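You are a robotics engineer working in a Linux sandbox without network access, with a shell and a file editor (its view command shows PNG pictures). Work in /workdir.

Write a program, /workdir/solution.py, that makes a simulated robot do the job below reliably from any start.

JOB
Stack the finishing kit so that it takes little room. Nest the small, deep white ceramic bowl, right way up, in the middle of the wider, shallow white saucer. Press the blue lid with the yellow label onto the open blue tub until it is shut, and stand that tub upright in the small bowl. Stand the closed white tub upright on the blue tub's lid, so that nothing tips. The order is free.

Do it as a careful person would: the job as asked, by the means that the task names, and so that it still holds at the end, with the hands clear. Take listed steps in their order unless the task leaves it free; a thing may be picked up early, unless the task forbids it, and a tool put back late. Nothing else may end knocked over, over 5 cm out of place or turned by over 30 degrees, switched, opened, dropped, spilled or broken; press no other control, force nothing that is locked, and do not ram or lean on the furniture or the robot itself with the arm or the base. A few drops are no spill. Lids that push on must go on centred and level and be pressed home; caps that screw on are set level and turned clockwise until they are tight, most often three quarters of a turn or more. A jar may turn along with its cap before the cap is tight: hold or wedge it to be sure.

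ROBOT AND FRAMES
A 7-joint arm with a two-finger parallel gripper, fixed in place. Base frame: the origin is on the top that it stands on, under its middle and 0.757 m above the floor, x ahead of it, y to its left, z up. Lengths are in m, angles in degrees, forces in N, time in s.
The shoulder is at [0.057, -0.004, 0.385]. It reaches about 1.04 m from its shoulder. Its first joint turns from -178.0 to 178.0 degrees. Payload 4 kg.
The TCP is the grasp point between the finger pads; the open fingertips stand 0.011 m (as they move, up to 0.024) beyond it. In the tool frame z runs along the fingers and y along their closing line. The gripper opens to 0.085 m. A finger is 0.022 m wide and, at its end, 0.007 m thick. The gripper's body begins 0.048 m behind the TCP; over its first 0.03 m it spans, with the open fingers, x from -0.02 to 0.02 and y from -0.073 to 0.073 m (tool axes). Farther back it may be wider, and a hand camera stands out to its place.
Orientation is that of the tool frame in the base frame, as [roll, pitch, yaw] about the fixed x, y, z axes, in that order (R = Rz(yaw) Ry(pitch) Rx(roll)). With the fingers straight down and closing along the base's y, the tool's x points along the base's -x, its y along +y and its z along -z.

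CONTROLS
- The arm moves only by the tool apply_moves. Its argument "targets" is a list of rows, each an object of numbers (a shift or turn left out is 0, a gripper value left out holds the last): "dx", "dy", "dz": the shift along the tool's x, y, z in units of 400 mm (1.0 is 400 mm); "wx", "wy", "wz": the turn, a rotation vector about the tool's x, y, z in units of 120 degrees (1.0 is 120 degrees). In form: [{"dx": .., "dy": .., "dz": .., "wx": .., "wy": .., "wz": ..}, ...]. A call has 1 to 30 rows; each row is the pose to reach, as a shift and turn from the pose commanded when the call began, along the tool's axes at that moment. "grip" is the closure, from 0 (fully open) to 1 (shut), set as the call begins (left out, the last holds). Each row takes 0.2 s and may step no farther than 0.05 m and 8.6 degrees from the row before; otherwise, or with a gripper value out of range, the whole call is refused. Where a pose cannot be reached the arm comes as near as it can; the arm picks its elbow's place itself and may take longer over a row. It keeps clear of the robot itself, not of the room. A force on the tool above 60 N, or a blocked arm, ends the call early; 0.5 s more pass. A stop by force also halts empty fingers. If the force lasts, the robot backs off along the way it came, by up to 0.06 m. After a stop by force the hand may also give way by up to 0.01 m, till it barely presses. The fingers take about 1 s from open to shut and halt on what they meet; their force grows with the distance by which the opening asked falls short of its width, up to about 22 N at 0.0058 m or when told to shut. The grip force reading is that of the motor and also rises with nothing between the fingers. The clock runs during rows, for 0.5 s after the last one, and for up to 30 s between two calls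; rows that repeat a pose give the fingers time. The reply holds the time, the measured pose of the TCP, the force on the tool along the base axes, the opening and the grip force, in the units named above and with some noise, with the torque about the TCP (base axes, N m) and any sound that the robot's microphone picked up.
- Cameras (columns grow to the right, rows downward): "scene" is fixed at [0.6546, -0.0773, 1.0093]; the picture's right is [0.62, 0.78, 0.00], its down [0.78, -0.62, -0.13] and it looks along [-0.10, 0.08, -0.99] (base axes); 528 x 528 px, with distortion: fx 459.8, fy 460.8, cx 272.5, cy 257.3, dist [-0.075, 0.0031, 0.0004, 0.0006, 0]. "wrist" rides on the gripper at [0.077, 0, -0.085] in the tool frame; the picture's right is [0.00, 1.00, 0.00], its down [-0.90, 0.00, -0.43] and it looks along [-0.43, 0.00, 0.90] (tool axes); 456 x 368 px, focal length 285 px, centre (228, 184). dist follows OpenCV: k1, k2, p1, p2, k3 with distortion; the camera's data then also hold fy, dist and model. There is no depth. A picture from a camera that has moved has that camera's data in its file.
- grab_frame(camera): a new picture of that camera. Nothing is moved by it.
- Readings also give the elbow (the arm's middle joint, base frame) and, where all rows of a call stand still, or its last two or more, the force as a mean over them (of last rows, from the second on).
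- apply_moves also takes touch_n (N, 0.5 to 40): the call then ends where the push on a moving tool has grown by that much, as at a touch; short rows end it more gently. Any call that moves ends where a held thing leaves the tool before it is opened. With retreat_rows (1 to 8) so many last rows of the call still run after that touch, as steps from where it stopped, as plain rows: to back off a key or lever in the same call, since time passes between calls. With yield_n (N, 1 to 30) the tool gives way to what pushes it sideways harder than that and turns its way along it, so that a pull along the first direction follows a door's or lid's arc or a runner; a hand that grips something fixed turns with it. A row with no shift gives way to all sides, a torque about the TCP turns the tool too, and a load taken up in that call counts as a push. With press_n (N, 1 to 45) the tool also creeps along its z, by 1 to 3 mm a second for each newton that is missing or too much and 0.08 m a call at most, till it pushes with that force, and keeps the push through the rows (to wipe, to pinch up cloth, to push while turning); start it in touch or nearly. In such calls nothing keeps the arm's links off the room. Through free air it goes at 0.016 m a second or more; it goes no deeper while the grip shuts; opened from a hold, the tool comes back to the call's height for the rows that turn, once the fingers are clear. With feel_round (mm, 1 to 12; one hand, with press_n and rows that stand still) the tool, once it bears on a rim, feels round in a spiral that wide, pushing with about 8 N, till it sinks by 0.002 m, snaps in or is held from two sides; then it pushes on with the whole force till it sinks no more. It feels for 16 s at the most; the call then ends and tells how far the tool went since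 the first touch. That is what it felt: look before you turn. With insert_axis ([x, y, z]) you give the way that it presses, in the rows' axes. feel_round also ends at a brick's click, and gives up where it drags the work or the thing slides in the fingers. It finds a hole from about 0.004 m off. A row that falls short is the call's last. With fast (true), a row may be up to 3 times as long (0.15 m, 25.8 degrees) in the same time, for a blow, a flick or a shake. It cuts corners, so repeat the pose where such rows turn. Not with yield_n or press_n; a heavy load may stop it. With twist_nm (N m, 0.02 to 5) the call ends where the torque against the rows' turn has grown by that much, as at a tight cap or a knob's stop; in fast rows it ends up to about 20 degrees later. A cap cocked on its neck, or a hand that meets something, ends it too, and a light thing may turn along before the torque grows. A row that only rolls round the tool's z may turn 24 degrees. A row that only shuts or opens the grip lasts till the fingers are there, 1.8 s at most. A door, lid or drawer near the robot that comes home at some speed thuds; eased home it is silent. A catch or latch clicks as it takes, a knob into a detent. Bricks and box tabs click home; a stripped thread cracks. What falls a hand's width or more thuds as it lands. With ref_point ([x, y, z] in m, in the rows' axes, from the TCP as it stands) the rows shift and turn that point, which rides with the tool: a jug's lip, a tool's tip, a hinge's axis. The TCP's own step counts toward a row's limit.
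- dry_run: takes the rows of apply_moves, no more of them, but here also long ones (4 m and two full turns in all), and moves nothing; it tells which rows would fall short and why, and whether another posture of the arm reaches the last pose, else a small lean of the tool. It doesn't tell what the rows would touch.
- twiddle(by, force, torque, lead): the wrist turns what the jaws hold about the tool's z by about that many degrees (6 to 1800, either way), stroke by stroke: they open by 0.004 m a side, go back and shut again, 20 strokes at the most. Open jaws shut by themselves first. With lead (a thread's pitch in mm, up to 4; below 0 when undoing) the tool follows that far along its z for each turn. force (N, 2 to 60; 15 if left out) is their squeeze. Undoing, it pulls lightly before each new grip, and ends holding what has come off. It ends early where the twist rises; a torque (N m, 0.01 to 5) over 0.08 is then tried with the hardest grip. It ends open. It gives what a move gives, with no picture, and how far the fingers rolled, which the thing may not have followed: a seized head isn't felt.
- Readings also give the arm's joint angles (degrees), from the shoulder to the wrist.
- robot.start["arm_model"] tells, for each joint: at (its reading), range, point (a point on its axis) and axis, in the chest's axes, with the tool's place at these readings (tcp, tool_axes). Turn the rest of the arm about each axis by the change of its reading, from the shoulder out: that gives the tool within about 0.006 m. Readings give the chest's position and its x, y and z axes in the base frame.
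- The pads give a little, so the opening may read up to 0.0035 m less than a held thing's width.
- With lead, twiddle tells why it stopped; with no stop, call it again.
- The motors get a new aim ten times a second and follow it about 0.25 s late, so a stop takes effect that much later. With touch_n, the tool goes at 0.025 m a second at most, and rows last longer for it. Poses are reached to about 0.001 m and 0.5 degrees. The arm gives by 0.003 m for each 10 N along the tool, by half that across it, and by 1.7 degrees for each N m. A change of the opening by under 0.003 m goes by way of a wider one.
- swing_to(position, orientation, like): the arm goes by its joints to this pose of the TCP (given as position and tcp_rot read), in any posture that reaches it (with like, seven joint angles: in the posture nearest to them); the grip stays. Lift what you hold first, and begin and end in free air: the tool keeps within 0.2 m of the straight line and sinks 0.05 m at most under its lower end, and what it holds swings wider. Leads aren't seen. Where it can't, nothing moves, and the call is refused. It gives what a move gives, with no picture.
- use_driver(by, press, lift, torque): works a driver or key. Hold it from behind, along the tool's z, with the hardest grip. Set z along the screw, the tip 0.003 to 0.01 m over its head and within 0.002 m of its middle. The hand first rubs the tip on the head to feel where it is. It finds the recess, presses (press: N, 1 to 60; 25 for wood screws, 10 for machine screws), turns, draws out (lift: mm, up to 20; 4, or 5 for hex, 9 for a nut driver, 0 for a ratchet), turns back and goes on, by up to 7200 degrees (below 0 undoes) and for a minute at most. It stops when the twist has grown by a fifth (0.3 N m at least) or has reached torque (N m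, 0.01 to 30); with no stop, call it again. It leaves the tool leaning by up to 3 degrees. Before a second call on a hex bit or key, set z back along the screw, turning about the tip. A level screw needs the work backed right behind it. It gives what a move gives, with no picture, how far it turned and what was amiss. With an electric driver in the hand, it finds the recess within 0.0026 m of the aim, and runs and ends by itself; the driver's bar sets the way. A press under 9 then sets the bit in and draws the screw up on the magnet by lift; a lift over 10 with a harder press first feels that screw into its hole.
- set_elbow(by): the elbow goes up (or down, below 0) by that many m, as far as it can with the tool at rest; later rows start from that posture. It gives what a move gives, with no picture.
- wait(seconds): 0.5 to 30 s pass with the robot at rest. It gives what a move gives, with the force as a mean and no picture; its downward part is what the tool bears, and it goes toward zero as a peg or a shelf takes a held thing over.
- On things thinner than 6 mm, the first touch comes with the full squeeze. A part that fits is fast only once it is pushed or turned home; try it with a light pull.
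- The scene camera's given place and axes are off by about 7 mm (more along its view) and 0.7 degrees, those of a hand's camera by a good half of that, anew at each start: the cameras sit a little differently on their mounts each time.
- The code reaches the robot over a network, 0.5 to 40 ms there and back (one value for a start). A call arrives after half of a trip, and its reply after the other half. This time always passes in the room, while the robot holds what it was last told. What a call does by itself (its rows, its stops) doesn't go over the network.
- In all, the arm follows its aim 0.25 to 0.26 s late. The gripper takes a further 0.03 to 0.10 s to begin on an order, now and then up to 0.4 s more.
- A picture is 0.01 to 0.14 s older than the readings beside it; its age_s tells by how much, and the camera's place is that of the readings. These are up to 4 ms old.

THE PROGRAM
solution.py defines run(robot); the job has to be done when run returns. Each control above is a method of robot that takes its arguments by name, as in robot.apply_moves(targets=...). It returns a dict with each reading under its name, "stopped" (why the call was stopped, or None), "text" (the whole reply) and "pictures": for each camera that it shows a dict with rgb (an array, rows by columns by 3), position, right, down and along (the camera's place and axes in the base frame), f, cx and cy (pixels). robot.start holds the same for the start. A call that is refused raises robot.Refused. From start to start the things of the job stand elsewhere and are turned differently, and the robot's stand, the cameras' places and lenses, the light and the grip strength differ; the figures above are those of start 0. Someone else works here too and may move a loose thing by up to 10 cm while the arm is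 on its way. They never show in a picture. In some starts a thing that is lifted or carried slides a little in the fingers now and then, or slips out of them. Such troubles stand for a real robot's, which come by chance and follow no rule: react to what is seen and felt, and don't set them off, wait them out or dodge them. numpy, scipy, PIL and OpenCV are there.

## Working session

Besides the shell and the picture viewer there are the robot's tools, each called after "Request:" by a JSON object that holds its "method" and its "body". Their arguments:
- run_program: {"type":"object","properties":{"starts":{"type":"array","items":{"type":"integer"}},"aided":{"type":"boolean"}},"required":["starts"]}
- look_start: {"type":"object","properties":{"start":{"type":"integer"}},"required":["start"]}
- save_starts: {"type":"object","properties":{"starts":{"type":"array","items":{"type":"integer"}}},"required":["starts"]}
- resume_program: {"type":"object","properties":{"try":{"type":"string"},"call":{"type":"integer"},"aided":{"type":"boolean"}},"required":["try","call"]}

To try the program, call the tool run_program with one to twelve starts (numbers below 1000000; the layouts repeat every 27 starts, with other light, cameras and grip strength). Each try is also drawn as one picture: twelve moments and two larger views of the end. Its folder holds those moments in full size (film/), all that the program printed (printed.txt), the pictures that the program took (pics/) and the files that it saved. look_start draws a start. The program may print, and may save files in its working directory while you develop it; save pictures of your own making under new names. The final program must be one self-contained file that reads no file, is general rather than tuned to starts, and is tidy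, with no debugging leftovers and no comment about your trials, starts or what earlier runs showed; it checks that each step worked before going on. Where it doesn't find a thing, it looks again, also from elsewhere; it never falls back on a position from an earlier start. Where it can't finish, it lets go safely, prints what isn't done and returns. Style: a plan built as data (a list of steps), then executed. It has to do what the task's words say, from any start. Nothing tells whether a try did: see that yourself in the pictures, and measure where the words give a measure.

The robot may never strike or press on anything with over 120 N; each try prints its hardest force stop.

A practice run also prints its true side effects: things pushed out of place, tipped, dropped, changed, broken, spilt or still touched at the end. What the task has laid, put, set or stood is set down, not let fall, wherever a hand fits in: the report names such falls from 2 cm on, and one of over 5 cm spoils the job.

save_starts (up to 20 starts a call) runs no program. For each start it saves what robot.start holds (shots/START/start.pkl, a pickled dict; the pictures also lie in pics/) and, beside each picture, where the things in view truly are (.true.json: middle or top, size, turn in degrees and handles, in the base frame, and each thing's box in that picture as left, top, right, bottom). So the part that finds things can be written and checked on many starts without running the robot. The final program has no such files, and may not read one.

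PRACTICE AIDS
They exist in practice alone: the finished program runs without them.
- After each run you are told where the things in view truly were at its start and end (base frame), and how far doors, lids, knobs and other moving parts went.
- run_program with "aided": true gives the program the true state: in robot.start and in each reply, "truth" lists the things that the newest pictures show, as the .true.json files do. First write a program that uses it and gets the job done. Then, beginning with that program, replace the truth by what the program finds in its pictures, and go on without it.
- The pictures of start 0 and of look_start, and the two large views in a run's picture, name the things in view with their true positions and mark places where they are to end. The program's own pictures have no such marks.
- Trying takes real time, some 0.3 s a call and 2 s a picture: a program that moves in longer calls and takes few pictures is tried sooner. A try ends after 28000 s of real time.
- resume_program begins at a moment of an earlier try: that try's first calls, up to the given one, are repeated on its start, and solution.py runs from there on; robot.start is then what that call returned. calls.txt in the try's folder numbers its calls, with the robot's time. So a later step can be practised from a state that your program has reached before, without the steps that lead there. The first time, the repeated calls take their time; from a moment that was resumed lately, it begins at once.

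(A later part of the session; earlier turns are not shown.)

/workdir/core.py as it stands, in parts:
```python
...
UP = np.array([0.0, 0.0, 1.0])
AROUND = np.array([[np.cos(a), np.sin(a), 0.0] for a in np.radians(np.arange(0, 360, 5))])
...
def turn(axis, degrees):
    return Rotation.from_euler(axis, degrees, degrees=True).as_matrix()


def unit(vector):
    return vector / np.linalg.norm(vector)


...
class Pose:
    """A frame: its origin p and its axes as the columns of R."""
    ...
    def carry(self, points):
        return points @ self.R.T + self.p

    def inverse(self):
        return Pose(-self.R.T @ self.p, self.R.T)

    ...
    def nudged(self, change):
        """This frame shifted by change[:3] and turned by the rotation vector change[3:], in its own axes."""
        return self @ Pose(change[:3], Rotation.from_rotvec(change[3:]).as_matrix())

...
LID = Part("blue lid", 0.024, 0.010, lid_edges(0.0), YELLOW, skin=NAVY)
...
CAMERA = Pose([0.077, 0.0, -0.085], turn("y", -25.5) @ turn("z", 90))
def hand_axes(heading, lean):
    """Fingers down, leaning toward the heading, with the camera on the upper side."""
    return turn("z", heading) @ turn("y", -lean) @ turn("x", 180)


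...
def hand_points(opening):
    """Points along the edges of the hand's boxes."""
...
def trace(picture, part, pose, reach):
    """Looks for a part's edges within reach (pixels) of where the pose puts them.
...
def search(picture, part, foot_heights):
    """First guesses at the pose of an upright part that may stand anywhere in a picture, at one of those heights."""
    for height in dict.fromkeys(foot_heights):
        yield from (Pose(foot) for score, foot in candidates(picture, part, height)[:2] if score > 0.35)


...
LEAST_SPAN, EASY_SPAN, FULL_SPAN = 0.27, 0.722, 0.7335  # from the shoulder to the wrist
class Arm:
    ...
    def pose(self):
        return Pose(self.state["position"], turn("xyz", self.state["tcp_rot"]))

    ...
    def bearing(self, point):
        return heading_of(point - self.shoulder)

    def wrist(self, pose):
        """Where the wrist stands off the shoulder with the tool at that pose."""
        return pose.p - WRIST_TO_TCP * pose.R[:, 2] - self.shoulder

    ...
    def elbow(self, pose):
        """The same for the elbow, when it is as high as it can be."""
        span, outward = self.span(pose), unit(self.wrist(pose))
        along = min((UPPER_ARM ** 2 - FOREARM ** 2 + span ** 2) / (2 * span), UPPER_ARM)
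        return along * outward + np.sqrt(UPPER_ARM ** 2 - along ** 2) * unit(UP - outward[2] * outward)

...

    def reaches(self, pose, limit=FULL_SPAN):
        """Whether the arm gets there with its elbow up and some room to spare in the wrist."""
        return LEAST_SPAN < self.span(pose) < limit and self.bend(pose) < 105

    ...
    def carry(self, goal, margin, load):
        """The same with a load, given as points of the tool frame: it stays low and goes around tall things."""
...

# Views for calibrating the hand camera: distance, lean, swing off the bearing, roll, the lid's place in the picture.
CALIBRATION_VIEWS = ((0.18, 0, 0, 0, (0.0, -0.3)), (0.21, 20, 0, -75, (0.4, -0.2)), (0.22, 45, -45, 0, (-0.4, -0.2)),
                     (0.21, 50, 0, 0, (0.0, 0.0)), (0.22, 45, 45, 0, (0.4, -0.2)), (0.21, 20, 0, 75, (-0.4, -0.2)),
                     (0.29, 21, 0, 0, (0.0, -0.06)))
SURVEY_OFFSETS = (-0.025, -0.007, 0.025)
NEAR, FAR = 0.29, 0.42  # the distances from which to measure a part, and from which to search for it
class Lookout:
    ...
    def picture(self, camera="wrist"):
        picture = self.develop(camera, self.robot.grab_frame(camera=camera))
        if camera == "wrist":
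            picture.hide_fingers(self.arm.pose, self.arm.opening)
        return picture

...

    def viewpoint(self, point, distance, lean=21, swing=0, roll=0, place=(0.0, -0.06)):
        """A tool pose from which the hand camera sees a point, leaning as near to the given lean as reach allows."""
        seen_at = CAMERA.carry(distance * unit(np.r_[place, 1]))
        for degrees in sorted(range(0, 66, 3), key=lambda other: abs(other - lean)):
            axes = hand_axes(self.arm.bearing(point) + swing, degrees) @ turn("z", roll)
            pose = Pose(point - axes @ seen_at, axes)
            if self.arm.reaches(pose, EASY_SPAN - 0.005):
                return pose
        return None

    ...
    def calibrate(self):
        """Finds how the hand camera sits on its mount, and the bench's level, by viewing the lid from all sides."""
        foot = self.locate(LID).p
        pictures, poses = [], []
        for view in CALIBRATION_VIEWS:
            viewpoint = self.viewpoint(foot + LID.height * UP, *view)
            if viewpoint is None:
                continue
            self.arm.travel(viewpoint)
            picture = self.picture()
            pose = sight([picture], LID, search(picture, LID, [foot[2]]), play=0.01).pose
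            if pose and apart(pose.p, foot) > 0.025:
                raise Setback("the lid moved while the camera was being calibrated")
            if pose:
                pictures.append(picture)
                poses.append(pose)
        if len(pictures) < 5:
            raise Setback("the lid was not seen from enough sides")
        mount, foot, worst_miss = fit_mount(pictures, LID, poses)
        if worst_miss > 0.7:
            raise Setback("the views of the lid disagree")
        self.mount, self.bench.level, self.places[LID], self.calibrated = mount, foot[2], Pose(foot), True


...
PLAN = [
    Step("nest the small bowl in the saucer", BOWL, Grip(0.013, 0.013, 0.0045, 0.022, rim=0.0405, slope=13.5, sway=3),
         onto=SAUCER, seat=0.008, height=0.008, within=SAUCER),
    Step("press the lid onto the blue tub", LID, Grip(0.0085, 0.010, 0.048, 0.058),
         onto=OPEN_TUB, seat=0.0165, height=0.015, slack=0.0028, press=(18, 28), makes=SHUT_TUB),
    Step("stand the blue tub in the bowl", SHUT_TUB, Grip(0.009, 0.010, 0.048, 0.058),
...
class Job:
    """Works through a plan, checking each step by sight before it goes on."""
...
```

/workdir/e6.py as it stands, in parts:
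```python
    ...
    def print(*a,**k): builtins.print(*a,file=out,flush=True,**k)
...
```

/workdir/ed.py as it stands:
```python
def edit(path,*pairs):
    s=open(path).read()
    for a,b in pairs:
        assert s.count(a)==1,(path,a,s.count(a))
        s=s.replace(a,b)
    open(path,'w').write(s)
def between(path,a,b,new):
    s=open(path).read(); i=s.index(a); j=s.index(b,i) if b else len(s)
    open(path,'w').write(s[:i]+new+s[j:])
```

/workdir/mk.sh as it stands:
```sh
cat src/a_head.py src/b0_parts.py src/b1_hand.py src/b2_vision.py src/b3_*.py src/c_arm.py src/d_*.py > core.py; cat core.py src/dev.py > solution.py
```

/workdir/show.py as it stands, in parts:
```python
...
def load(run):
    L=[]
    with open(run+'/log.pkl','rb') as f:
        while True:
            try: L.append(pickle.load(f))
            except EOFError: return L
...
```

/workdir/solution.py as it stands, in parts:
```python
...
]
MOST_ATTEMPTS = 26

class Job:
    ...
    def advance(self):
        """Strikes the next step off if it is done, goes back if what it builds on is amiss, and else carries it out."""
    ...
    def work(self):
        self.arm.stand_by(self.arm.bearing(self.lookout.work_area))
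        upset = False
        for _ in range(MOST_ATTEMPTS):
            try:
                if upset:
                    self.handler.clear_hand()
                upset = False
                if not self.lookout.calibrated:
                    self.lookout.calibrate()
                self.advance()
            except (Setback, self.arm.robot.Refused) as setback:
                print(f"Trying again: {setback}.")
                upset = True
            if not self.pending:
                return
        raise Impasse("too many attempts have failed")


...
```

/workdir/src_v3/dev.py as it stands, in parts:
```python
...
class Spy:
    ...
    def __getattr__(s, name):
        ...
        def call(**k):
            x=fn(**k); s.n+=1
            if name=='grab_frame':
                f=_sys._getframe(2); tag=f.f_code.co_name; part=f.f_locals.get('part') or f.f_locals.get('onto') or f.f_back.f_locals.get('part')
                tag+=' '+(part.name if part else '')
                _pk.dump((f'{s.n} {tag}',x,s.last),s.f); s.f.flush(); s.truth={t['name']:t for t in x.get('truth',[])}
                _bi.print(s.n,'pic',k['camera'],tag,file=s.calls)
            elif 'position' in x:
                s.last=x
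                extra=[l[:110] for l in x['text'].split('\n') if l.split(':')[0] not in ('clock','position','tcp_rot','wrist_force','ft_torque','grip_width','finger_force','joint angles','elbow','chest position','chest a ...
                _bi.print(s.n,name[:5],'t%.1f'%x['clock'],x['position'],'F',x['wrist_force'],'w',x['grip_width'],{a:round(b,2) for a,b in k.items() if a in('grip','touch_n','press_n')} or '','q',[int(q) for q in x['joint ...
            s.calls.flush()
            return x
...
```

```bash
cd /workdir && sh mk.sh && python3 - <<'E'
s=open('solution.py').read()
s=s.replace("'q',[int(q) for q in x['joint angles']]","'q',[int(q) for q in x['joint angles']],'elb',x['elbow'],k.get('by','')")
s=s.replace("MOST_ATTEMPTS = 26","MOST_ATTEMPTS = 2").replace("                self.advance()\n","                return\n")
open('solution.py','w').write(s)
E
sed -i "s/'q',\[int(q) for q in x\['joint angles'\]\],extra/'q',[int(q) for q in x['joint angles']],'elb',np.round(x['elbow'],2).tolist(),extra/" src/dev.py; cat kin.py | head -60
```

```text
import numpy as np
from scipy.spatial.transform import Rotation as Rot
class Arm:
    def __init__(s, start):
        m=start['arm_model']; C=np.array(start['chest axes'],float).T; o=np.array(start['chest position'],float)
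        s.q0=np.radians(m['at']); s.lim=np.radians(m['range'])
        s.pt=np.array(m['point'])@C.T+o; ax=np.array(m['axis'])@C.T; s.ax=ax/np.linalg.norm(ax,axis=1)[:,None]
        s.p0=C@np.array(m['tcp'])+o; s.R0=C@np.array(m['tool_axes']).T
    def fk(s,q):
        R=np.eye(3); t=np.zeros(3); P=[];A=[]
        for i in range(7):
            P.append(R@s.pt[i]+t); A.append(R@s.ax[i])
            Q=Rot.from_rotvec(s.ax[i]*(q[i]-s.q0[i])).as_matrix()
            t=R@(s.pt[i]-Q@s.pt[i])+t; R=R@Q
        return R@s.p0+t, R@s.R0, np.array(P), np.array(A)
    def ik(s,p,R,q,n=200):
        q=q.copy()
        for _ in range(n):
            pp,RR,P,A=s.fk(q)
            e=np.r_[p-pp,0.3*Rot.from_matrix(R@RR.T).as_rotvec()]
            if np.linalg.norm(e)<1e-4: break
            J=np.vstack([np.cross(A,pp-P).T,0.3*A.T])
            dq=J.T@np.linalg.solve(J@J.T+1e-4*np.eye(6),e)
            dq*=min(1,0.3/np.abs(dq).max())
            q=np.clip(q+dq,s.lim[:,0],s.lim[:,1])
        return q,np.linalg.norm(e)
def tool(az,tilt):
    return (Rot.from_euler('z',az,degrees=True)*Rot.from_euler('y',-tilt,degrees=True)*Rot.from_euler('x',180,degrees=True)).as_matrix()
if __name__=='__main__':
    import pickle
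    a=Arm(pickle.load(open('shots/0/start.pkl','rb')))
    p,R,P,A=a.fk(np.zeros(7)); print(p.round(4),R.round(3),P.round(4),A.round(3),sep='\n')
    print(tool(0,30).round(2))
    for tilt in range(0,80,10):
        row=[]
        for z in (0.01,0.05,0.1,0.2):
            r=.5;q=np.radians([0,50,0,60,0,60,0.])
            while True:
                q2,e=a.ik(np.array([r+.057,0,z]),tool(0,tilt),q,60)
                if e>2e-4 or q2[3]<np.radians(15): break
                q=q2;r+=.005
            row.append((round(r-.005,3),np.degrees(q[[1,3,5,6]]).round().tolist()))
        print(tilt,row)
```

Request:
{"method": "run_program", "body": {"starts": [242], "aided": true}}

```text
start 242: the program ran to its end; ended at 75 s after 45 calls; force stops 0; side effects: none; picture: runs/026_start242/film.png
truly, at the start (base frame, m): dip dish middle [0.78, 0.531, 0.012], turned 76.0 degrees; trinket dish middle [0.851, 0.276, 0.009], turned 141.0 degrees; flux tub middle [0.429, 0.538, 0.008], turned -56.0 degrees; wax tub middle [0.8, 0.08, 0.011], turned 90.0 degrees; flux tub lid middle [0.63, 0.37, 0.002], turned 90.0 degrees; bass tailpiece stud middle [0.402, -0.052, 0.076], turned to -0.0 degrees (shut -720.0, open 720.0); tailpiece middle [0.36, -0.048, 0.073], slid to 0.0 (shut -0.003, open 0.003); treble tailpiece stud middle [0.318, -0.045, 0.076], turned to -0.0 degrees (shut -720.0, open 720.0); guitar strap middle [0.491, -0.152, 0.006]; notched straightedge middle [0.521, -0.188, 0.001], turned 75.0 degrees; electric guitar middle [0.333, -0.392, 0.044], turned 85.0 degrees; guitar volume knob middle [0.28, -0.023, 0.075], turned to 300.0 degrees (shut 0.0, open 300.0); guitar pick middle [0.612, 0.222, 0.001], turned 130.0 degrees; guitar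 bass-cut knob middle [0.241, 0.013, 0.068], turned to 0.0 degrees (shut 0.0, open 300.0); wax tub lid middle [0.8, 0.08, 0.023], turned 90.0 degrees; guitar tone knob middle [0.235, -0.047, 0.071], turned to 300.0 degrees (shut 0.0, open 300.0)
truly, at the end (base frame, m): dip dish middle [0.78, 0.531, 0.012], turned 76.0 degrees; trinket dish middle [0.851, 0.276, 0.009], turned 141.0 degrees; flux tub middle [0.429, 0.538, 0.008], turned -56.0 degrees; wax tub middle [0.8, 0.08, 0.011], turned 90.0 degrees; flux tub lid middle [0.63, 0.37, 0.002], turned 90.0 degrees; rosewood offcut middle [0.48, 0.39, 0.001], turned 86.0 degrees; brown flux dauber middle [0.635, 0.535, 0.032], turned 90.0 degrees; wiring jig middle [0.55, 0.54, 0.015], turned 98.0 degrees; microfibre cloth middle [0.322, 0.407, 0.0]; guitar jack plug middle [0.326, 0.205, 0.007], turned 90.0 degrees; grey oil dauber middle [0.34, 0.55, 0.032], turned 90.0 degrees; soldering iron middle [0.382, 0.635, 0.031], turned 90.0 degrees; wax tub lid middle [0.8, 0.08, 0.023], turned 90.0 degrees; soldering iron rest middle [0.402, 0.635, 0.017], turned 90.0 degrees; white wax dauber middle [0.28, 0.545, 0.032], turned 90.0 degrees; soldering iron cord middle [0.474, 0.693, 0.003]
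truly, parts that move: bass tailpiece stud turns from -720 (shut) to 720 (open) degrees: -0 at the start, -0 to -0 on the way, -0 at the end; tailpiece slides from -3 (shut) to 3 (open) mm: 0 at the start, 0 to 0 on the way, 0 at the end; treble tailpiece stud turns from -720 (shut) to 720 (open) degrees: -0 at the start, -0 to -0 on the way, -0 at the end; guitar volume knob turns from 0 (shut) to 300 (open) degrees: 300 at the start, 300 to 300 on the way, 300 at the end; guitar bass-cut knob turns from 0 (shut) to 300 (open) degrees: 0 at the start, 0 to 0 on the way, 0 at the end; guitar tone knob turns from 0 (shut) to 300 (open) degrees: 300 at the start, 300 to 300 on the way, 300 at the end; amplifier gain knob turns from 0 (shut) to 270 (open) degrees: 135 at the start, 135 to 135 on the way, 135 at the end
Not done: nest the small bowl in the saucer.
Not done: press the lid onto the blue tub.
Not done: stand the blue tub in the bowl.
Not done: stand the white tub on the blue tub.
```

```bash
cd /workdir && grep -v "   #" runs/026_start242/trace.txt | sed 's/F \[[^]]*\] w [0-9.]*//' | cut -c1-230 | sed -n 14,45p
```

```text
14 apply t27.6 [0.6087, 0.3307, 0.1928]   q [19, 45, -18, 86, 23, 29, -15] elb [0.3452, 0.0953, 0.6814]  
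15 pic wrist survey blue lid
16 apply t31.2 [0.5834, 0.3448, 0.1033]   q [25, 62, -18, 62, 19, 57, -11] elb [0.3988, 0.155, 0.5823]  
17 apply t32.2 [0.5838, 0.3443, 0.1036]   q [24, 62, -18, 63, 19, 57, -11] elb [0.3989, 0.1506, 0.5841]  
18 pic wrist calibrate 
19 apply t34.4 [0.5714, 0.3313, 0.0959]   q [24, 58, -19, 76, 28, 45, 0] elb [0.3889, 0.1401, 0.6072]  
20 apply t36.2 [0.5439, 0.3089, 0.0837]   q [22, 52, -16, 99, 52, 18, 13] elb [0.3695, 0.1225, 0.6424]  
21 apply t37.9 [0.5347, 0.3005, 0.079]   q [25, 50, -9, 105, 62, 7, 16] elb [0.3585, 0.1367, 0.6497]  
22 apply t38.6 [0.5347, 0.3005, 0.0788]   q [25, 50, -9, 105, 62, 7, 16] elb [0.3585, 0.1367, 0.6497]  
23 pic wrist calibrate 
24 apply t40.9 [0.532, 0.301, 0.0782]   q [44, 51, 16, 111, 47, -12, 5] elb [0.2966, 0.2251, 0.6508]  
25 apply t42.7 [0.5231, 0.3056, 0.0751]   q [63, 57, 30, 119, 5, -24, -9] elb [0.2256, 0.3165, 0.6079]  
26 apply t44.4 [0.5161, 0.3092, 0.0722]   q [79, 65, 37, 114, -30, -13, -28] elb [0.1385, 0.376, 0.5611]  
27 apply t46.1 [0.5127, 0.3118, 0.0714]   q [87, 70, 47, 109, -44, 0, -37] elb [0.0881, 0.3956, 0.5189]  
28 set_e t51.6 [0.5126, 0.3117, 0.0714]   q [87, 70, 47, 109, -50, 0, -32] elb [0.0877, 0.398, 0.5193] 0.07893064165693742 ['out of reach, approached as far as the arm can: row 1']
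29 apply t52.5 [0.5126, 0.3117, 0.0713]   q [87, 70, 47, 109, -50, 0, -32] elb [0.0877, 0.398, 0.5193]  
30 set_e t53.4 [0.5127, 0.3117, 0.0713]   q [87, 70, 47, 109, -50, 0, -32] elb [0.0877, 0.398, 0.5193] 0.07853064165693746 ['out of reach, approached as far as the arm can: row 1']
31 pic wrist calibrate 
32 apply t56.9 [0.5642, 0.3295, 0.0863]   q [49, 62, 22, 121, 10, -53, -24] elb [0.3077, 0.2756, 0.5813]  
33 pic wrist calibrate 
34 apply t60.4 [0.5252, 0.2888, 0.0716]   q [28, 62, 26, 109, 74, -63, -22] elb [0.3936, 0.1701, 0.5756]  
35 pic wrist calibrate 
36 apply t62.7 [0.5256, 0.2914, 0.0724]   q [30, 61, 25, 114, 65, -59, -31] elb [0.3807, 0.1788, 0.5871]  
37 apply t64.4 [0.5262, 0.3001, 0.0748]   q [36, 55, 19, 118, 48, -42, -60] elb [0.3455, 0.2, 0.6188]  
38 apply t66.2 [0.5259, 0.3086, 0.0776]   q [35, 50, 5, 112, 32, -13, -88] elb [0.3282, 0.1859, 0.6522]  
39 apply t67.9 [0.526, 0.3143, 0.0773]   q [33, 50, -1, 105, 22, 3, -97] elb [0.332, 0.1731, 0.6538]  
40 apply t69.0 [0.5262, 0.3142, 0.0774]   q [33, 50, -1, 105, 22, 3, -98] elb [0.3347, 0.1751, 0.6536]  
41 pic wrist calibrate 
42 apply t71.3 [0.5477, 0.3248, 0.114]   q [26, 48, -10, 100, 36, 13, -85] elb [0.3399, 0.1333, 0.6661]  
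43 apply t73.0 [0.5855, 0.3436, 0.1768]   q [15, 48, -29, 89, 44, 31, -45] elb [0.3588, 0.0815, 0.6689]  
44 apply t74.8 [0.5965, 0.3501, 0.193]   q [13, 49, -35, 86, 46, 36, -34] elb [0.3705, 0.0654, 0.6595]  
45 pic wrist calibrate 
```

```bash
cd /workdir && cat > solution.py <<'E'
def run(robot):
    s=robot.start
    print(s['position'],s['joint angles'],s['elbow'],s['stopped'])
E
cat > t37.py <<'E'
import re,glob,numpy as np,sys
for f in sorted(glob.glob('runs/0[0-9][0-9]*/trace.txt')):
    if f<'runs/'+sys.argv[1]: continue
    t=open(f).read(); m=re.search(r'# (\d+) MOUNT',t); cal=int(m[1]) if m else 0
    Q=[(int(m[1]),eval(m[2])) for m in re.finditer(r'^(\d+) \w+ t.* q (\[.*?\])',t,re.M)]
    n=np.array([q[0] for q in Q]); q=np.array([q[1] for q in Q]); o=f[5:-10]
    for name,k in (('cal',(n<=cal)&(n>2)),('rest',n>cal+3)):
        if k.any(): o+=f' | {name} q2max {q[k,1].max()} |q3| {np.abs(q[k,2]).max()} @{n[k][np.abs(q[k,2]).argmax()]} q6min {q[k,5].min()}'
    print(o,'set',t.count('set_e'),'swing',t.count('swing t'))
E
python3 t37.py 019
```

```text
019_start163 | cal q2max 71 |q3| 48 @19 q6min -66 | rest q2max 91 |q3| 71 @192 q6min -36 set 3 swing 1
019_start167 | cal q2max 68 |q3| 43 @20 q6min -59 | rest q2max 87 |q3| 25 @75 q6min -40 set 1 swing 1
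019_start168 | cal q2max 68 |q3| 43 @20 q6min -60 | rest q2max 88 |q3| 25 @58 q6min -38 set 1 swing 1
019_start170 | cal q2max 74 |q3| 49 @26 q6min -50 | rest q2max 84 |q3| 25 @194 q6min 12 set 1 swing 1
019_start172 | cal q2max 68 |q3| 42 @20 q6min -60 | rest q2max 83 |q3| 26 @96 q6min 0 set 1 swing 1
019_start175 | cal q2max 66 |q3| 40 @18 q6min -49 | rest q2max 84 |q3| 26 @71 q6min 0 set 1 swing 1
019_start176 | cal q2max 78 |q3| 50 @35 q6min -18 | rest q2max 89 |q3| 34 @98 q6min -8 set 2 swing 1
019_start178 | cal q2max 65 |q3| 39 @18 q6min -51 | rest q2max 88 |q3| 22 @72 q6min -30 set 1 swing 1
019_start182 | cal q2max 67 |q3| 43 @20 q6min -58 | rest q2max 87 |q3| 25 @73 q6min -12 set 1 swing 1
019_start184 | cal q2max 80 |q3| 56 @25 q6min -42 | rest q2max 83 |q3| 25 @88 q6min 6 set 2 swing 1
019_start186 | cal q2max 79 |q3| 56 @25 q6min -41 | rest q2max 84 |q3| 30 @63 q6min 3 set 2 swing 1
019_start187 | cal q2max 80 |q3| 57 @25 q6min -41 | rest q2max 84 |q3| 34 @72 q6min 5 set 2 swing 1
024_start220 | cal q2max 80 |q3| 55 @31 q6min -41 | rest q2max 93 |q3| 53 @107 q6min -68 set 1 swing 2
024_start38 | cal q2max 68 |q3| 43 @26 q6min -60 | rest q2max 88 |q3| 31 @95 q6min -31 set 1 swing 1
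024_start69 | cal q2max 60 |q3| 22 @3 q6min -59 | rest q2max 92 |q3| 45 @209 q6min -72 set 1 swing 2
024_start71 | cal q2max 79 |q3| 55 @32 q6min -43 | rest q2max 84 |q3| 32 @210 q6min 6 set 2 swing 1
024_start72 | cal q2max 78 |q3| 54 @33 q6min -45 | rest q2max 99 |q3| 42 @356 q6min -67 set 2 swing 1
024_start75 | cal q2max 79 |q3| 54 @32 q6min -42 | rest q2max 86 |q3| 32 @182 q6min 6 set 2 swing 1
024_start80 | cal q2max 70 |q3| 47 @27 q6min -52 | rest q2max 87 |q3| 41 @212 q6min 7 set 1 swing 1
024_start93 | cal q2max 71 |q3| 48 @26 q6min -81 | rest q2max 94 |q3| 44 @83 q6min -79 set 4 swing 1
026_start242 | cal q2max 70 |q3| 47 @27 q6min -63 set 2 swing 1
```

Request:
{"method": "resume_program", "body": {"try": "025_start242", "call": 32}}

```text
start 242: the program ran to its end; ended at 61 s after 0 calls; force stops 0; side effects: none; picture: runs/027_start242/film.png
truly, at the start (base frame, m): dip dish middle [0.78, 0.531, 0.012], turned 76.0 degrees; trinket dish middle [0.851, 0.276, 0.009], turned 141.0 degrees; flux tub middle [0.429, 0.538, 0.008], turned -56.0 degrees; wax tub middle [0.8, 0.08, 0.011], turned 90.0 degrees; flux tub lid middle [0.63, 0.37, 0.002], turned 90.0 degrees; bass tailpiece stud middle [0.402, -0.052, 0.076], turned to -0.0 degrees (shut -720.0, open 720.0); tailpiece middle [0.36, -0.048, 0.073], slid to 0.0 (shut -0.003, open 0.003); treble tailpiece stud middle [0.318, -0.045, 0.076], turned to -0.0 degrees (shut -720.0, open 720.0); guitar strap middle [0.491, -0.152, 0.006]; notched straightedge middle [0.521, -0.188, 0.001], turned 75.0 degrees; electric guitar middle [0.333, -0.392, 0.044], turned 85.0 degrees; guitar volume knob middle [0.28, -0.023, 0.075], turned to 300.0 degrees (shut 0.0, open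 300.0); guitar pick middle [0.612, 0.222, 0.001], turned 130.0 degrees; guitar bass-cut knob middle [0.241, 0.013, 0.068], turned to 0.0 degrees (shut 0.0, open 300.0); wax tub lid middle [0.8, 0.08, 0.023], turned 90.0 degrees; guitar tone knob middle [0.235, -0.047, 0.071], turned to 300.0 degrees (shut 0.0, open 300.0)
truly, at the end (base frame, m): dip dish middle [0.78, 0.531, 0.012], turned 76.0 degrees; trinket dish middle [0.851, 0.276, 0.009], turned 141.0 degrees; flux tub middle [0.429, 0.538, 0.008], turned -56.0 degrees; wax tub middle [0.8, 0.08, 0.011], turned 90.0 degrees; flux tub lid middle [0.63, 0.37, 0.002], turned 90.0 degrees; rosewood offcut middle [0.48, 0.39, 0.001], turned 86.0 degrees; guitar pick middle [0.612, 0.222, 0.001], turned 130.0 degrees; wiring jig middle [0.55, 0.54, 0.015], turned 98.0 degrees; brown flux dauber middle [0.635, 0.535, 0.032], turned 90.0 degrees; microfibre cloth middle [0.322, 0.407, 0.0]; guitar jack plug middle [0.326, 0.205, 0.007], turned 90.0 degrees; grey oil dauber middle [0.34, 0.55, 0.032], turned 90.0 degrees; soldering iron middle [0.382, 0.635, 0.031], turned 90.0 degrees; wax tub lid middle [0.8, 0.08, 0.023], turned 90.0 degrees; soldering iron rest middle [0.402, 0.635, 0.017], turned 90.0 degrees; white wax dauber middle [0.28, 0.545, 0.032], turned 90.0 degrees
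truly, parts that move: bass tailpiece stud turns from -720 (shut) to 720 (open) degrees: -0 at the start, -0 to -0 on the way, -0 at the end; tailpiece slides from -3 (shut) to 3 (open) mm: 0 at the start, 0 to 0 on the way, 0 at the end; treble tailpiece stud turns from -720 (shut) to 720 (open) degrees: -0 at the start, -0 to -0 on the way, -0 at the end; guitar volume knob turns from 0 (shut) to 300 (open) degrees: 300 at the start, 300 to 300 on the way, 300 at the end; guitar bass-cut knob turns from 0 (shut) to 300 (open) degrees: 0 at the start, 0 to 0 on the way, 0 at the end; guitar tone knob turns from 0 (shut) to 300 (open) degrees: 300 at the start, 300 to 300 on the way, 300 at the end; amplifier gain knob turns from 0 (shut) to 270 (open) degrees: 135 at the start, 135 to 135 on the way, 135 at the end
[0.5645, 0.3302, 0.0861] [54.5, 64.0, 29.0, 121.1, 12.8, -54.1, -32.5] [0.2866, 0.3033, 0.5643] None
```

```bash
cd /workdir && sh mk.sh && cp core.py solution.py && cat > t38.py <<'E'
import pickle,numpy as np
from core import *
st=pickle.load(open('shots/0/start.pkl','rb'))
class R: start=st
j=Job(R,PLAN); arm=j.arm
def droop(pose):
    out=unit(arm.wrist(pose)*[1,1,0]); f=arm.wrist(pose)-arm.elbow(pose); t=pose.R[:,2]
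    return np.degrees(np.arctan2(f@out,-f[2])-np.arctan2(t@out,-t[2]))
def vp(point,distance,lean,aside,roll,place,least=25):
    seen_at = CAMERA.carry(distance * unit(np.r_[place, 1]))
    for d in sorted(range(-15,66,3),key=lambda o:abs(o-lean)):
        axes=hand_axes(arm.bearing(point),d)@turn('x',aside)@turn('z',roll); pose=Pose(point-axes@seen_at,axes)
        if arm.reaches(pose,EASY_SPAN-.005) and droop(pose)>least: pose.lean=d; return pose
def proj(cam,P,f=285): l=cam.inverse().carry(P); return (l[:,:2]/l[:,2:]*f).ravel()
ring=np.vstack([.0175*AROUND[::6]+.0094*UP,.0233*AROUND[::6]+.008*UP])
def quality(poses,foot):
    n=len(poses)
    def f(v):
        o=[]
        for i,p in enumerate(poses):
            e=v[9+8*i:17+8*i]; cam=(p.nudged(e[:6])@CAMERA).nudged(v[:6])
            px=proj(cam,ring+foot+v[6:9]).reshape(2,-1,2); c=px.mean(1,keepdims=True); r=px-c
            o.append((px+r/np.linalg.norm(r,axis=2,keepdims=True)*e[6:,None,None]).ravel())
        return np.concatenate(o)
    N=9+8*n; J=np.array([(f(np.eye(N)[k]*1e-6)-f(np.zeros(N)))/1e-6 for k in range(N)]).T
    est=list(range(9))+[9+8*i+k for i in range(n) for k in (6,7)]
    A=J[:,est]; prior=np.diag(1/np.r_[[.004,.004,.006,.007,.007,.007],[1e3]*3,[.3]*(2*n)]**2)
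    G=np.linalg.solve(A.T@A+prior,A.T)
    sig=np.r_[np.zeros(9),np.tile([.0003]*3+[.001]*3+[.2,.2],n)]
    C=G@(J*sig**2)@J.T@G.T+.1**2*G@G.T
    # error of a point at the TCP as seen through the fitted mount, and of the foot
    q=CAMERA.inverse().carry(np.array([0,0,.015])); B=np.zeros((3,len(est))); B[:,:3]=np.eye(3); B[:,3:6]=-np.cross(np.eye(3),q).T*-1
    return np.sqrt(np.diag(B@C@B.T))*1e3,np.sqrt(np.diag(C))[3:6]*57.3,np.sqrt(np.diag(C))[6:9]*1e3
SETS={'A':((0.18,-9,0,0,(0,-.3)),(0.21,0,0,-75,(.4,-.2)),(0.22,10,-35,0,(-.4,-.2)),(0.21,50,0,0,(0,0)),(0.22,10,35,0,(.4,-.2)),(0.21,0,0,75,(-.4,-.2)),(0.29,21,0,0,(0,-.06))),
'B':((0.18,-9,0,0,(0,-.3)),(0.21,0,-30,-60,(.4,-.2)),(0.22,10,-35,0,(-.4,-.2)),(0.21,50,0,0,(0,0)),(0.22,10,35,0,(.4,-.2)),(0.21,0,30,60,(-.4,-.2)),(0.29,21,0,0,(0,-.06))),
'C':((0.18,-9,0,0,(0,-.3)),(0.21,0,30,-60,(.4,-.2)),(0.22,10,35,0,(-.4,-.2)),(0.21,50,0,0,(0,0)),(0.22,10,-35,0,(.4,-.2)),(0.21,0,-30,60,(-.4,-.2)),(0.29,21,0,0,(0,-.06))),
'D':((0.18,-9,0,0,(0,-.3)),(0.19,0,0,-80,(.4,-.2)),(0.19,10,-35,0,(-.4,-.2)),(0.17,50,0,0,(0,0.1)),(0.19,10,35,0,(.4,-.2)),(0.19,0,0,80,(-.4,-.2)),(0.29,21,0,0,(0,-.06)))}
np.set_printoptions(precision=2,suppress=True,linewidth=200)
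for r in (.55,.637,.684,.79,.88):
    foot=arm.shoulder*[1,1,0]+[r,0,0]; print('r',r)
    P=[p for p in (j.lookout.viewpoint(foot+.01*UP,*v) for v in CALIBRATION_VIEWS) if p]; print('  old',*quality(P,foot))
    for k,S in SETS.items():
        P=[p for p in (vp(foot+.01*UP,*v) for v in S) if p]
        print('  ',k,' ',*quality(P,foot),[p.lean for p in P],'low %.3f'%min(p.carry(hand_points(.085))[:,2].min() for p in P),'wrist z %.2f'%min(arm.wrist(p)[2]+.385 for p in P))
E
OMP_NUM_THREADS=1 python3 t38.py
```

```text
r 0.55
  old [0.44 0.34 0.62] [0.21 0.2  0.15] [0.38 0.24 0.38]
   A   [0.48 0.41 0.51] [0.21 0.22 0.13] [0.32 0.23 0.62] [-9, 0, 9, 9, 9, 0, 15] low 0.097 wrist z 0.39
   B   [0.48 0.64 0.64] [0.21 0.21 0.13] [0.59 0.28 0.65] [-9, 0, 9, 9, 9, 0, 15] low 0.067 wrist z 0.36
   C   [0.48 0.34 1.22] [0.21 0.21 0.12] [0.53 0.27 0.65] [-9, 0, 9, 9, 9, 0, 15] low 0.013 wrist z 0.30
   D   [0.35 0.32 0.45] [0.17 0.18 0.13] [0.26 0.21 0.53] [-9, 0, 9, 6, 9, 0, 15] low 0.059 wrist z 0.36
r 0.637
  old [0.44 0.34 0.61] [0.22 0.2  0.15] [0.39 0.24 0.37]
   A   [0.48 0.42 0.52] [0.21 0.22 0.13] [0.34 0.23 0.66] [-9, 0, 9, 15, 9, 0, 18] low 0.097 wrist z 0.39
   B   [0.48 0.65 0.64] [0.21 0.21 0.13] [0.6  0.28 0.65] [-9, 0, 9, 15, 9, 0, 18] low 0.067 wrist z 0.36
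   C   [0.48 0.34 1.09] [0.22 0.21 0.12] [0.48 0.27 0.6 ] [-9, 0, 9, 15, 9, 0, 18] low 0.013 wrist z 0.30
   D   [0.35 0.33 0.45] [0.17 0.18 0.13] [0.27 0.21 0.56] [-9, 0, 9, 12, 9, 0, 18] low 0.058 wrist z 0.36
r 0.684
  old [0.44 0.34 0.61] [0.22 0.2  0.15] [0.39 0.24 0.37]
   A   [0.48 0.43 0.52] [0.21 0.22 0.13] [0.34 0.23 0.67] [-9, 0, 9, 18, 9, 0, 21] low 0.097 wrist z 0.39
   B   [0.48 0.65 0.63] [0.21 0.21 0.13] [0.59 0.28 0.64] [-9, 0, 9, 18, 9, 0, 21] low 0.067 wrist z 0.36
   C   [0.48 0.34 1.03] [0.22 0.21 0.12] [0.46 0.27 0.57] [-9, 0, 9, 18, 9, 0, 21] low 0.013 wrist z 0.30
   D   [0.35 0.34 0.45] [0.17 0.18 0.13] [0.28 0.21 0.59] [-9, 0, 9, 18, 9, 0, 21] low 0.057 wrist z 0.36
r 0.79
  old [0.44 0.34 0.61] [0.22 0.2  0.15] [0.4  0.24 0.4 ]
   A   [0.48 0.41 0.51] [0.21 0.22 0.13] [0.37 0.23 0.74] [6, 0, 12, 24, 12, 0, 21] low 0.085 wrist z 0.39
   B   [0.48 0.63 0.58] [0.2  0.21 0.13] [0.6  0.28 0.57] [6, 6, 12, 24, 12, 6, 21] low 0.054 wrist z 0.35
   C   [0.48 0.36 1.15] [0.2  0.21 0.12] [0.39 0.27 0.72] [6, 6, 27, 24, 27, 6, 21] low 0.001 wrist z 0.27
   D   [0.35 0.32 0.45] [0.17 0.19 0.13] [0.3  0.21 0.66] [6, 0, 12, 24, 12, 0, 21] low 0.055 wrist z 0.35
r 0.88
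  old [0.44 0.34 0.62] [0.22 0.2  0.14] [0.43 0.24 0.46]
   A   [0.47 0.38 0.5 ] [0.21 0.21 0.13] [0.46 0.23 0.63] [18, 12, 27, 33, 27, 12, 24] low 0.069 wrist z 0.35
   B   [0.47 0.62 0.6 ] [0.19 0.21 0.12] [0.72 0.28 0.45] [18, 21, 27, 33, 27, 21, 24] low 0.021 wrist z 0.31
   C   [0.49 0.39 1.49] [0.21 0.22 0.18] [0.36 0.33 1.17] [18, 21, 33, 21, 24] low 0.052 wrist z 0.32
   D   [0.34 0.31 0.45] [0.17 0.18 0.13] [0.39 0.21 0.56] [18, 15, 27, 33, 27, 15, 24] low 0.050 wrist z 0.32
```

```bash
cd /workdir && python3 - <<'E'
from ed import *
edit('src/c_arm.py',
("""    def reaches(self, pose, limit=FULL_SPAN):
""","""    def droop(self, pose):
        \"\"\"How much more steeply than the forearm the tool then points down, as seen from the side.\"\"\"
        outward = unit(self.wrist(pose) * [1, 1, 0])
        ways = np.array([self.wrist(pose) - self.elbow(pose), pose.R[:, 2]])
        forearm, tool = np.degrees(np.arctan2(ways @ outward, -ways[:, 2]))
        return forearm - tool

    def reaches(self, pose, limit=FULL_SPAN):
"""))
between('src/d_0_lookout.py',"# Views for calibrating","SURVEY_OFFSETS =",
"""# Views for calibrating the hand camera: distance, lean, tilt to the side, roll, the lid's place in the picture.
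CALIBRATION_VIEWS = ((0.18, -9, 0, 0, (0.0, -0.3)), (0.19, 0, 0, -80, (0.4, -0.2)), (0.20, 9, -35, 0, (-0.4, -0.2)),
                     (0.18, 45, 0, 0, (0.0, 0.1)), (0.20, 9, 35, 0, (0.4, -0.2)), (0.19, 0, 0, 80, (-0.4, -0.2)),
                     (0.29, 21, 0, 0, (0.0, -0.06)))
CALIBRATION_DROOP = 25  # with a straighter wrist, going from one view to the next would swing the elbow far aside
""")
edit('src/d_0_lookout.py',
("lean=21, swing=0, roll=0, place=(0.0, -0.06)):","lean=21, aside=0, roll=0, place=(0.0, -0.06), droop=-180):"),
("sorted(range(0, 66, 3), key","sorted(range(-9, 66, 3), key"),
("""hand_axes(self.arm.bearing(point) + swing, degrees) @ turn("z", roll)""","""hand_axes(self.arm.bearing(point), degrees) @ turn("x", aside) @ turn("z", roll)"""),
("if self.arm.reaches(pose, EASY_SPAN - 0.005):","if self.arm.reaches(pose, EASY_SPAN - 0.005) and self.arm.droop(pose) > droop:"),
("self.viewpoint(foot + LID.height * UP, *view)","self.viewpoint(foot + LID.height * UP, *view, CALIBRATION_DROOP)"),
("by viewing the lid from all sides","by viewing the lid from several sides"))
E
sh mk.sh; awk 'length>120' core.py; sed -n 1,14p src/d_0_lookout.py; cat ed.py
```

```text
# ---------------------------------------------------------------- looking

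# Views for calibrating the hand camera: distance, lean, tilt to the side, roll, the lid's place in the picture.
CALIBRATION_VIEWS = ((0.18, -9, 0, 0, (0.0, -0.3)), (0.19, 0, 0, -80, (0.4, -0.2)), (0.20, 9, -35, 0, (-0.4, -0.2)),
                     (0.18, 45, 0, 0, (0.0, 0.1)), (0.20, 9, 35, 0, (0.4, -0.2)), (0.19, 0, 0, 80, (-0.4, -0.2)),
                     (0.29, 21, 0, 0, (0.0, -0.06)))
CALIBRATION_DROOP = 25  # with a straighter wrist, going from one view to the next would swing the elbow far aside
SURVEY_OFFSETS = (-0.025, -0.007, 0.025)
NEAR, FAR = 0.29, 0.42  # the distances from which to measure a part, and from which to search for it


class Lookout:
def edit(path,*pairs):
    s=open(path).read()
    for a,b in pairs:
        assert s.count(a)==1,(path,a,s.count(a))
        s=s.replace(a,b)
    open(path,'w').write(s)
def between(path,a,b,new):
    s=open(path).read(); i=s.index(a); j=s.index(b,i) if b else len(s)
    open(path,'w').write(s[:i]+new+s[j:])
```

Request:
{"method": "run_program", "body": {"starts": [242,218,223,231,221,225], "aided": true}}

```text
start 242: the program ran to its end; ended at 389 s after 233 calls; force stops 0; side effects: none; picture: runs/028_start242/film.png
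truly, at the start (base frame, m): dip dish middle [0.78, 0.531, 0.012], turned 76.0 degrees; trinket dish middle [0.851, 0.276, 0.009], turned 141.0 degrees; flux tub middle [0.429, 0.538, 0.008], turned -56.0 degrees; wax tub middle [0.8, 0.08, 0.011], turned 90.0 degrees; flux tub lid middle [0.63, 0.37, 0.002], turned 90.0 degrees; bass tailpiece stud middle [0.402, -0.052, 0.076], turned to -0.0 degrees (shut -720.0, open 720.0); tailpiece middle [0.36, -0.048, 0.073], slid to 0.0 (shut -0.003, open 0.003); treble tailpiece stud middle [0.318, -0.045, 0.076], turned to -0.0 degrees (shut -720.0, open 720.0); guitar strap middle [0.491, -0.152, 0.006]; notched straightedge middle [0.521, -0.188, 0.001], turned 75.0 degrees; electric guitar middle [0.333, -0.392, 0.044], turned 85.0 degrees; guitar volume knob middle [0.28, -0.023, 0.075], turned to 300.0 degrees (shut 0.0, open 300.0); guitar pick middle [0.612, 0.222, 0.001], turned 130.0 degrees; guitar bass-cut knob middle [0.241, 0.013, 0.068], turned to 0.0 degrees (shut 0.0, open 300.0); wax tub lid middle [0.8, 0.08, 0.023], turned 90.0 degrees; guitar tone knob middle [0.235, -0.047, 0.071], turned to 300.0 degrees (shut 0.0, open 300.0)
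truly, at the end (base frame, m): dip dish middle [0.851, 0.275, 0.02], turned 73.0 degrees; trinket dish middle [0.851, 0.276, 0.009], turned 141.0 degrees; wax tub middle [0.852, 0.275, 0.052], turned 173.0 degrees; flux tub lid middle [0.852, 0.275, 0.033], turned 105.0 degrees; wax tub lid middle [0.852, 0.275, 0.064], turned 173.0 degrees; guitar pick middle [0.612, 0.222, 0.001], turned 130.0 degrees; brown flux dauber middle [0.635, 0.535, 0.032], turned 90.0 degrees
truly, parts that move: bass tailpiece stud turns from -720 (shut) to 720 (open) degrees: -0 at the start, -0 to -0 on the way, -0 at the end; tailpiece slides from -3 (shut) to 3 (open) mm: 0 at the start, 0 to 0 on the way, 0 at the end; treble tailpiece stud turns from -720 (shut) to 720 (open) degrees: -0 at the start, -0 to -0 on the way, -0 at the end; guitar volume knob turns from 0 (shut) to 300 (open) degrees: 300 at the start, 300 to 300 on the way, 300 at the end; guitar bass-cut knob turns from 0 (shut) to 300 (open) degrees: 0 at the start, 0 to 0 on the way, 0 at the end; guitar tone knob turns from 0 (shut) to 300 (open) degrees: 300 at the start, 300 to 300 on the way, 300 at the end; amplifier gain knob turns from 0 (shut) to 270 (open) degrees: 135 at the start, 135 to 135 on the way, 135 at the end; amplifier volume knob turns from 0 (shut) to 270 (open) degrees: 135 at the start, 135 to 135 on the way, 135 at the end

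start 218: the program ran to its end; ended at 357 s after 212 calls; force stops 0; side effects: none; picture: runs/028_start218/film.png
truly, at the start (base frame, m): dip dish middle [0.728, 0.599, 0.012], turned 117.0 degrees; trinket dish middle [0.781, 0.196, 0.009], turned -79.0 degrees; flux tub middle [0.615, 0.438, 0.008], turned 113.0 degrees; flux tub lid middle [0.63, 0.37, 0.002], turned 90.0 degrees; amplifier power switch middle [0.151, 0.525, 0.2], turned to -18.0 degrees (shut -18.0, open 18.0); amplifier volume knob middle [0.146, 0.462, 0.196], turned to 135.0 degrees (shut 0.0, open 270.0); amplifier gain knob middle [0.146, 0.4, 0.196], turned to 135.0 degrees (shut 0.0, open 270.0); input jack plug middle [0.148, 0.348, 0.196], turned 90.0 degrees; practice amplifier middle [0.12, 0.44, 0.093], turned 90.0 degrees; soldering heat knob middle [0.216, 0.647, 0.08], turned to 0.0 degrees (shut 0.0, open 270.0); white wax dauber middle [0.28, 0.545, 0.032], turned 90.0 degrees; grey oil dauber middle [0.34, 0.55, 0.032], turned 90.0 degrees; soldering station middle [0.19, 0.665, 0.035], turned 90.0 degrees; microfibre cloth middle [0.322, 0.407, 0.0]; practice amplifier cord middle [-0.01, 0.559, 0.02]; soldering iron middle [0.382, 0.635, 0.031], turned 90.0 degrees
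truly, at the end (base frame, m): dip dish middle [0.778, 0.196, 0.02], turned 75.0 degrees; trinket dish middle [0.781, 0.196, 0.009], turned -79.0 degrees; wax tub lid middle [0.778, 0.196, 0.064], turned 170.0 degrees; guitar pick middle [0.612, 0.222, 0.001], turned 130.0 degrees; rosewood offcut middle [0.48, 0.39, 0.001], turned 86.0 degrees; bass tailpiece stud middle [0.402, -0.052, 0.076], turned to -0.0 degrees (shut -720.0, open 720.0); brown flux dauber middle [0.635, 0.535, 0.032], turned 90.0 degrees
truly, parts that move: amplifier power switch turns from -18 (shut) to 18 (open) degrees: -18 at the start, -18 to -18 on the way, -18 at the end; amplifier volume knob turns from 0 (shut) to 270 (open) degrees: 135 at the start, 135 to 135 on the way, 135 at the end; amplifier gain knob turns from 0 (shut) to 270 (open) degrees: 135 at the start, 135 to 135 on the way, 135 at the end; soldering heat knob turns from 0 (shut) to 270 (open) degrees: 0 at the start, 0 to 0 on the way, 0 at the end; bass tailpiece stud turns from -720 (shut) to 720 (open) degrees: -0 at the start, -0 to -0 on the way, -0 at the end; tailpiece slides from -3 (shut) to 3 (open) mm: 0 at the start, 0 to 0 on the way, 0 at the end; treble tailpiece stud turns from -720 (shut) to 720 (open) degrees: -0 at the start, -0 to -0 on the way, -0 at the end

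start 223: the program ran to its end; ended at 387 s after 235 calls; force stops 0; side effects: none; picture: runs/028_start223/film.png
truly, at the start (base frame, m): dip dish middle [0.732, 0.553, 0.012], turned 87.0 degrees; trinket dish middle [0.897, 0.26, 0.009], turned 114.0 degrees; flux tub middle [0.451, 0.521, 0.008], turned 69.0 degrees; wax tub middle [0.8, 0.08, 0.011], turned 90.0 degrees; flux tub lid middle [0.63, 0.37, 0.002], turned 90.0 degrees; bass tailpiece stud middle [0.402, -0.052, 0.076], turned to -0.0 degrees (shut -720.0, open 720.0); tailpiece middle [0.36, -0.048, 0.073], slid to 0.0 (shut -0.003, open 0.003); guitar strap middle [0.491, -0.152, 0.006]; notched straightedge middle [0.521, -0.188, 0.001], turned 75.0 degrees; treble tailpiece stud middle [0.318, -0.045, 0.076], turned to -0.0 degrees (shut -720.0, open 720.0); electric guitar middle [0.333, -0.392, 0.044], turned 85.0 degrees; guitar volume knob middle [0.28, -0.023, 0.075], turned to 300.0 degrees (shut 0.0, open 300.0); capo lever middle [0.527, -0.308, 0.007], turned to -0.0 degrees (shut 0.0, open 25.0); capo middle [0.523, -0.306, 0.008], turned 75.0 degrees; guitar tone knob middle [0.235, -0.047, 0.071], turned to 300.0 degrees (shut 0.0, open 300.0); wax tub lid middle [0.8, 0.08, 0.023], turned 90.0 degrees
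truly, at the end (base frame, m): dip dish middle [0.897, 0.261, 0.02], turned 65.0 degrees; trinket dish middle [0.897, 0.26, 0.009], turned 114.0 degrees; flux tub middle [0.898, 0.261, 0.024], turned 33.0 degrees; wax tub middle [0.898, 0.262, 0.052], turned 30.0 degrees; flux tub lid middle [0.898, 0.261, 0.033], turned 74.0 degrees; wax tub lid middle [0.898, 0.262, 0.064], turned 30.0 degrees; guitar pick middle [0.612, 0.222, 0.001], turned 130.0 degrees; brown flux dauber middle [0.635, 0.535, 0.032], turned 90.0 degrees
truly, parts that move: bass tailpiece stud turns from -720 (shut) to 720 (open) degrees: -0 at the start, -0 to -0 on the way, -0 at the end; tailpiece slides from -3 (shut) to 3 (open) mm: 0 at the start, 0 to 0 on the way, 0 at the end; treble tailpiece stud turns from -720 (shut) to 720 (open) degrees: -0 at the start, -0 to -0 on the way, -0 at the end; guitar volume knob turns from 0 (shut) to 300 (open) degrees: 300 at the start, 300 to 300 on the way, 300 at the end; capo lever turns from 0 (shut) to 25 (open) degrees: -0 at the start, -0 to -0 on the way, -0 at the end; guitar tone knob turns from 0 (shut) to 300 (open) degrees: 300 at the start, 300 to 300 on the way, 300 at the end; amplifier power switch turns from -18 (shut) to 18 (open) degrees: -18 at the start, -18 to -18 on the way, -18 at the end; amplifier volume knob turns from 0 (shut) to 270 (open) degrees: 135 at the start, 135 to 135 on the way, 135 at the end

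start 231: the program ran to its end; ended at 349 s after 215 calls; force stops 0; side effects: none; picture: runs/028_start231/film.png
truly, at the start (base frame, m): dip dish middle [0.865, -0.127, 0.012], turned 26.0 degrees; trinket dish middle [0.757, -0.309, 0.009], turned -63.0 degrees; flux tub middle [0.614, -0.009, 0.008], turned 135.0 degrees; flux tub lid middle [0.636, -0.255, 0.002], turned 45.0 degrees; input jack plug middle [0.28, 0.071, 0.196], turned 45.0 degrees; amplifier gain knob middle [0.315, 0.109, 0.196], turned to 135.0 degrees (shut 0.0, open 270.0); amplifier volume knob middle [0.359, 0.153, 0.196], turned to 135.0 degrees (shut 0.0, open 270.0); rosewood offcut middle [0.544, -0.134, 0.001], turned 41.0 degrees; microfibre cloth middle [0.445, -0.011, 0.0]; grey oil dauber middle [0.559, 0.078, 0.032], turned 45.0 degrees; wiring jig middle [0.7, -0.078, 0.015], turned 53.0 degrees; white wax dauber middle [0.513, 0.117, 0.032], turned 45.0 degrees; soldering iron middle [0.649, 0.108, 0.031], turned 45.0 degrees; guitar jack plug middle [0.305, -0.156, 0.007], turned 45.0 degrees; practice amplifier middle [0.325, 0.155, 0.093], turned 45.0 degrees; brown flux dauber middle [0.757, -0.142, 0.032], turned 45.0 degrees
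truly, at the end (base frame, m): dip dish middle [0.758, -0.309, 0.02], turned 41.0 degrees; trinket dish middle [0.757, -0.309, 0.009], turned -63.0 degrees; wax tub lid middle [0.759, -0.309, 0.064], turned 41.0 degrees; brown flux dauber middle [0.757, -0.142, 0.032], turned 45.0 degrees; guitar pick middle [0.518, -0.347, 0.001], turned 85.0 degrees; wiring jig middle [0.7, -0.078, 0.015], turned 53.0 degrees; rosewood offcut middle [0.544, -0.134, 0.001], turned 41.0 degrees
truly, parts that move: amplifier gain knob turns from 0 (shut) to 270 (open) degrees: 135 at the start, 135 to 135 on the way, 135 at the end; amplifier volume knob turns from 0 (shut) to 270 (open) degrees: 135 at the start, 135 to 135 on the way, 135 at the end; bass tailpiece stud turns from -720 (shut) to 720 (open) degrees: -0 at the start, -0 to -0 on the way, -0 at the end; tailpiece slides from -3 (shut) to 3 (open) mm: 0 at the start, 0 to 0 on the way, 0 at the end; soldering heat knob turns from 0 (shut) to 270 (open) degrees: 0 at the start, 0 to 0 on the way, 0 at the end; soldering power switch turns from -18 (shut) to 18 (open) degrees: -18 at the start, -18 to -18 on the way, -18 at the end

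start 221: the program ran to its end; ended at 354 s after 224 calls; force stops 0; side effects: none; picture: runs/028_start221/film.png
truly, at the start (base frame, m): dip dish middle [0.977, -0.071, 0.015], turned -93.0 degrees; trinket dish middle [0.598, -0.011, 0.012], turned 71.0 degrees; flux tub middle [0.736, 0.166, 0.011], turned 93.0 degrees; flux tub lid middle [0.67, 0.17, 0.005], turned 0.0 degrees; wax tub lid middle [0.38, 0.0, 0.026], turned 0.0 degrees
truly, at the end (base frame, m): dip dish middle [0.595, -0.014, 0.023], turned -86.0 degrees; trinket dish middle [0.598, -0.011, 0.012], turned 71.0 degrees; flux tub lid middle [0.597, -0.014, 0.036], turned -16.0 degrees; wax tub lid middle [0.598, -0.014, 0.067], turned 19.0 degrees; guitar pick middle [0.521, 0.188, 0.004], turned 40.0 degrees; brown flux dauber middle [0.835, 0.165, 0.035], turned 0.0 degrees
truly, parts that move: bass tailpiece stud turns from -720 (shut) to 720 (open) degrees: -0 at the start, -0 to -0 on the way, -0 at the end; tailpiece slides from -3 (shut) to 3 (open) mm: 0 at the start, 0 to 0 on the way, 0 at the end

start 225: the program ran to its end; ended at 342 s after 211 calls; force stops 0; side effects: none; picture: runs/028_start225/film.png
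truly, at the start (base frame, m): dip dish middle [0.818, -0.006, 0.015], turned 86.0 degrees; trinket dish middle [0.69, -0.093, 0.012], turned 108.0 degrees; flux tub middle [0.881, 0.236, 0.011], turned -89.0 degrees; wax tub middle [0.53, 0.0, 0.014], turned 0.0 degrees; flux tub lid middle [0.82, 0.17, 0.005], turned 0.0 degrees; wax tub lid middle [0.53, 0.0, 0.026], turned 0.0 degrees
truly, at the end (base frame, m): dip dish middle [0.693, -0.092, 0.023], turned 69.0 degrees; trinket dish middle [0.69, -0.093, 0.012], turned 108.0 degrees; wax tub lid middle [0.694, -0.091, 0.067], turned -8.0 degrees; guitar pick middle [0.671, 0.188, 0.004], turned 40.0 degrees
truly, parts that move: bass tailpiece stud turns from -720 (shut) to 720 (open) degrees: -0 at the start, -0 to -0 on the way, -0 at the end; tailpiece slides from -3 (shut) to 3 (open) mm: 0 at the start, 0 to 0 on the way, 0 at the end; soldering heat knob turns from 0 (shut) to 270 (open) degrees: 0 at the start, 0 to 0 on the way, 0 at the end
```

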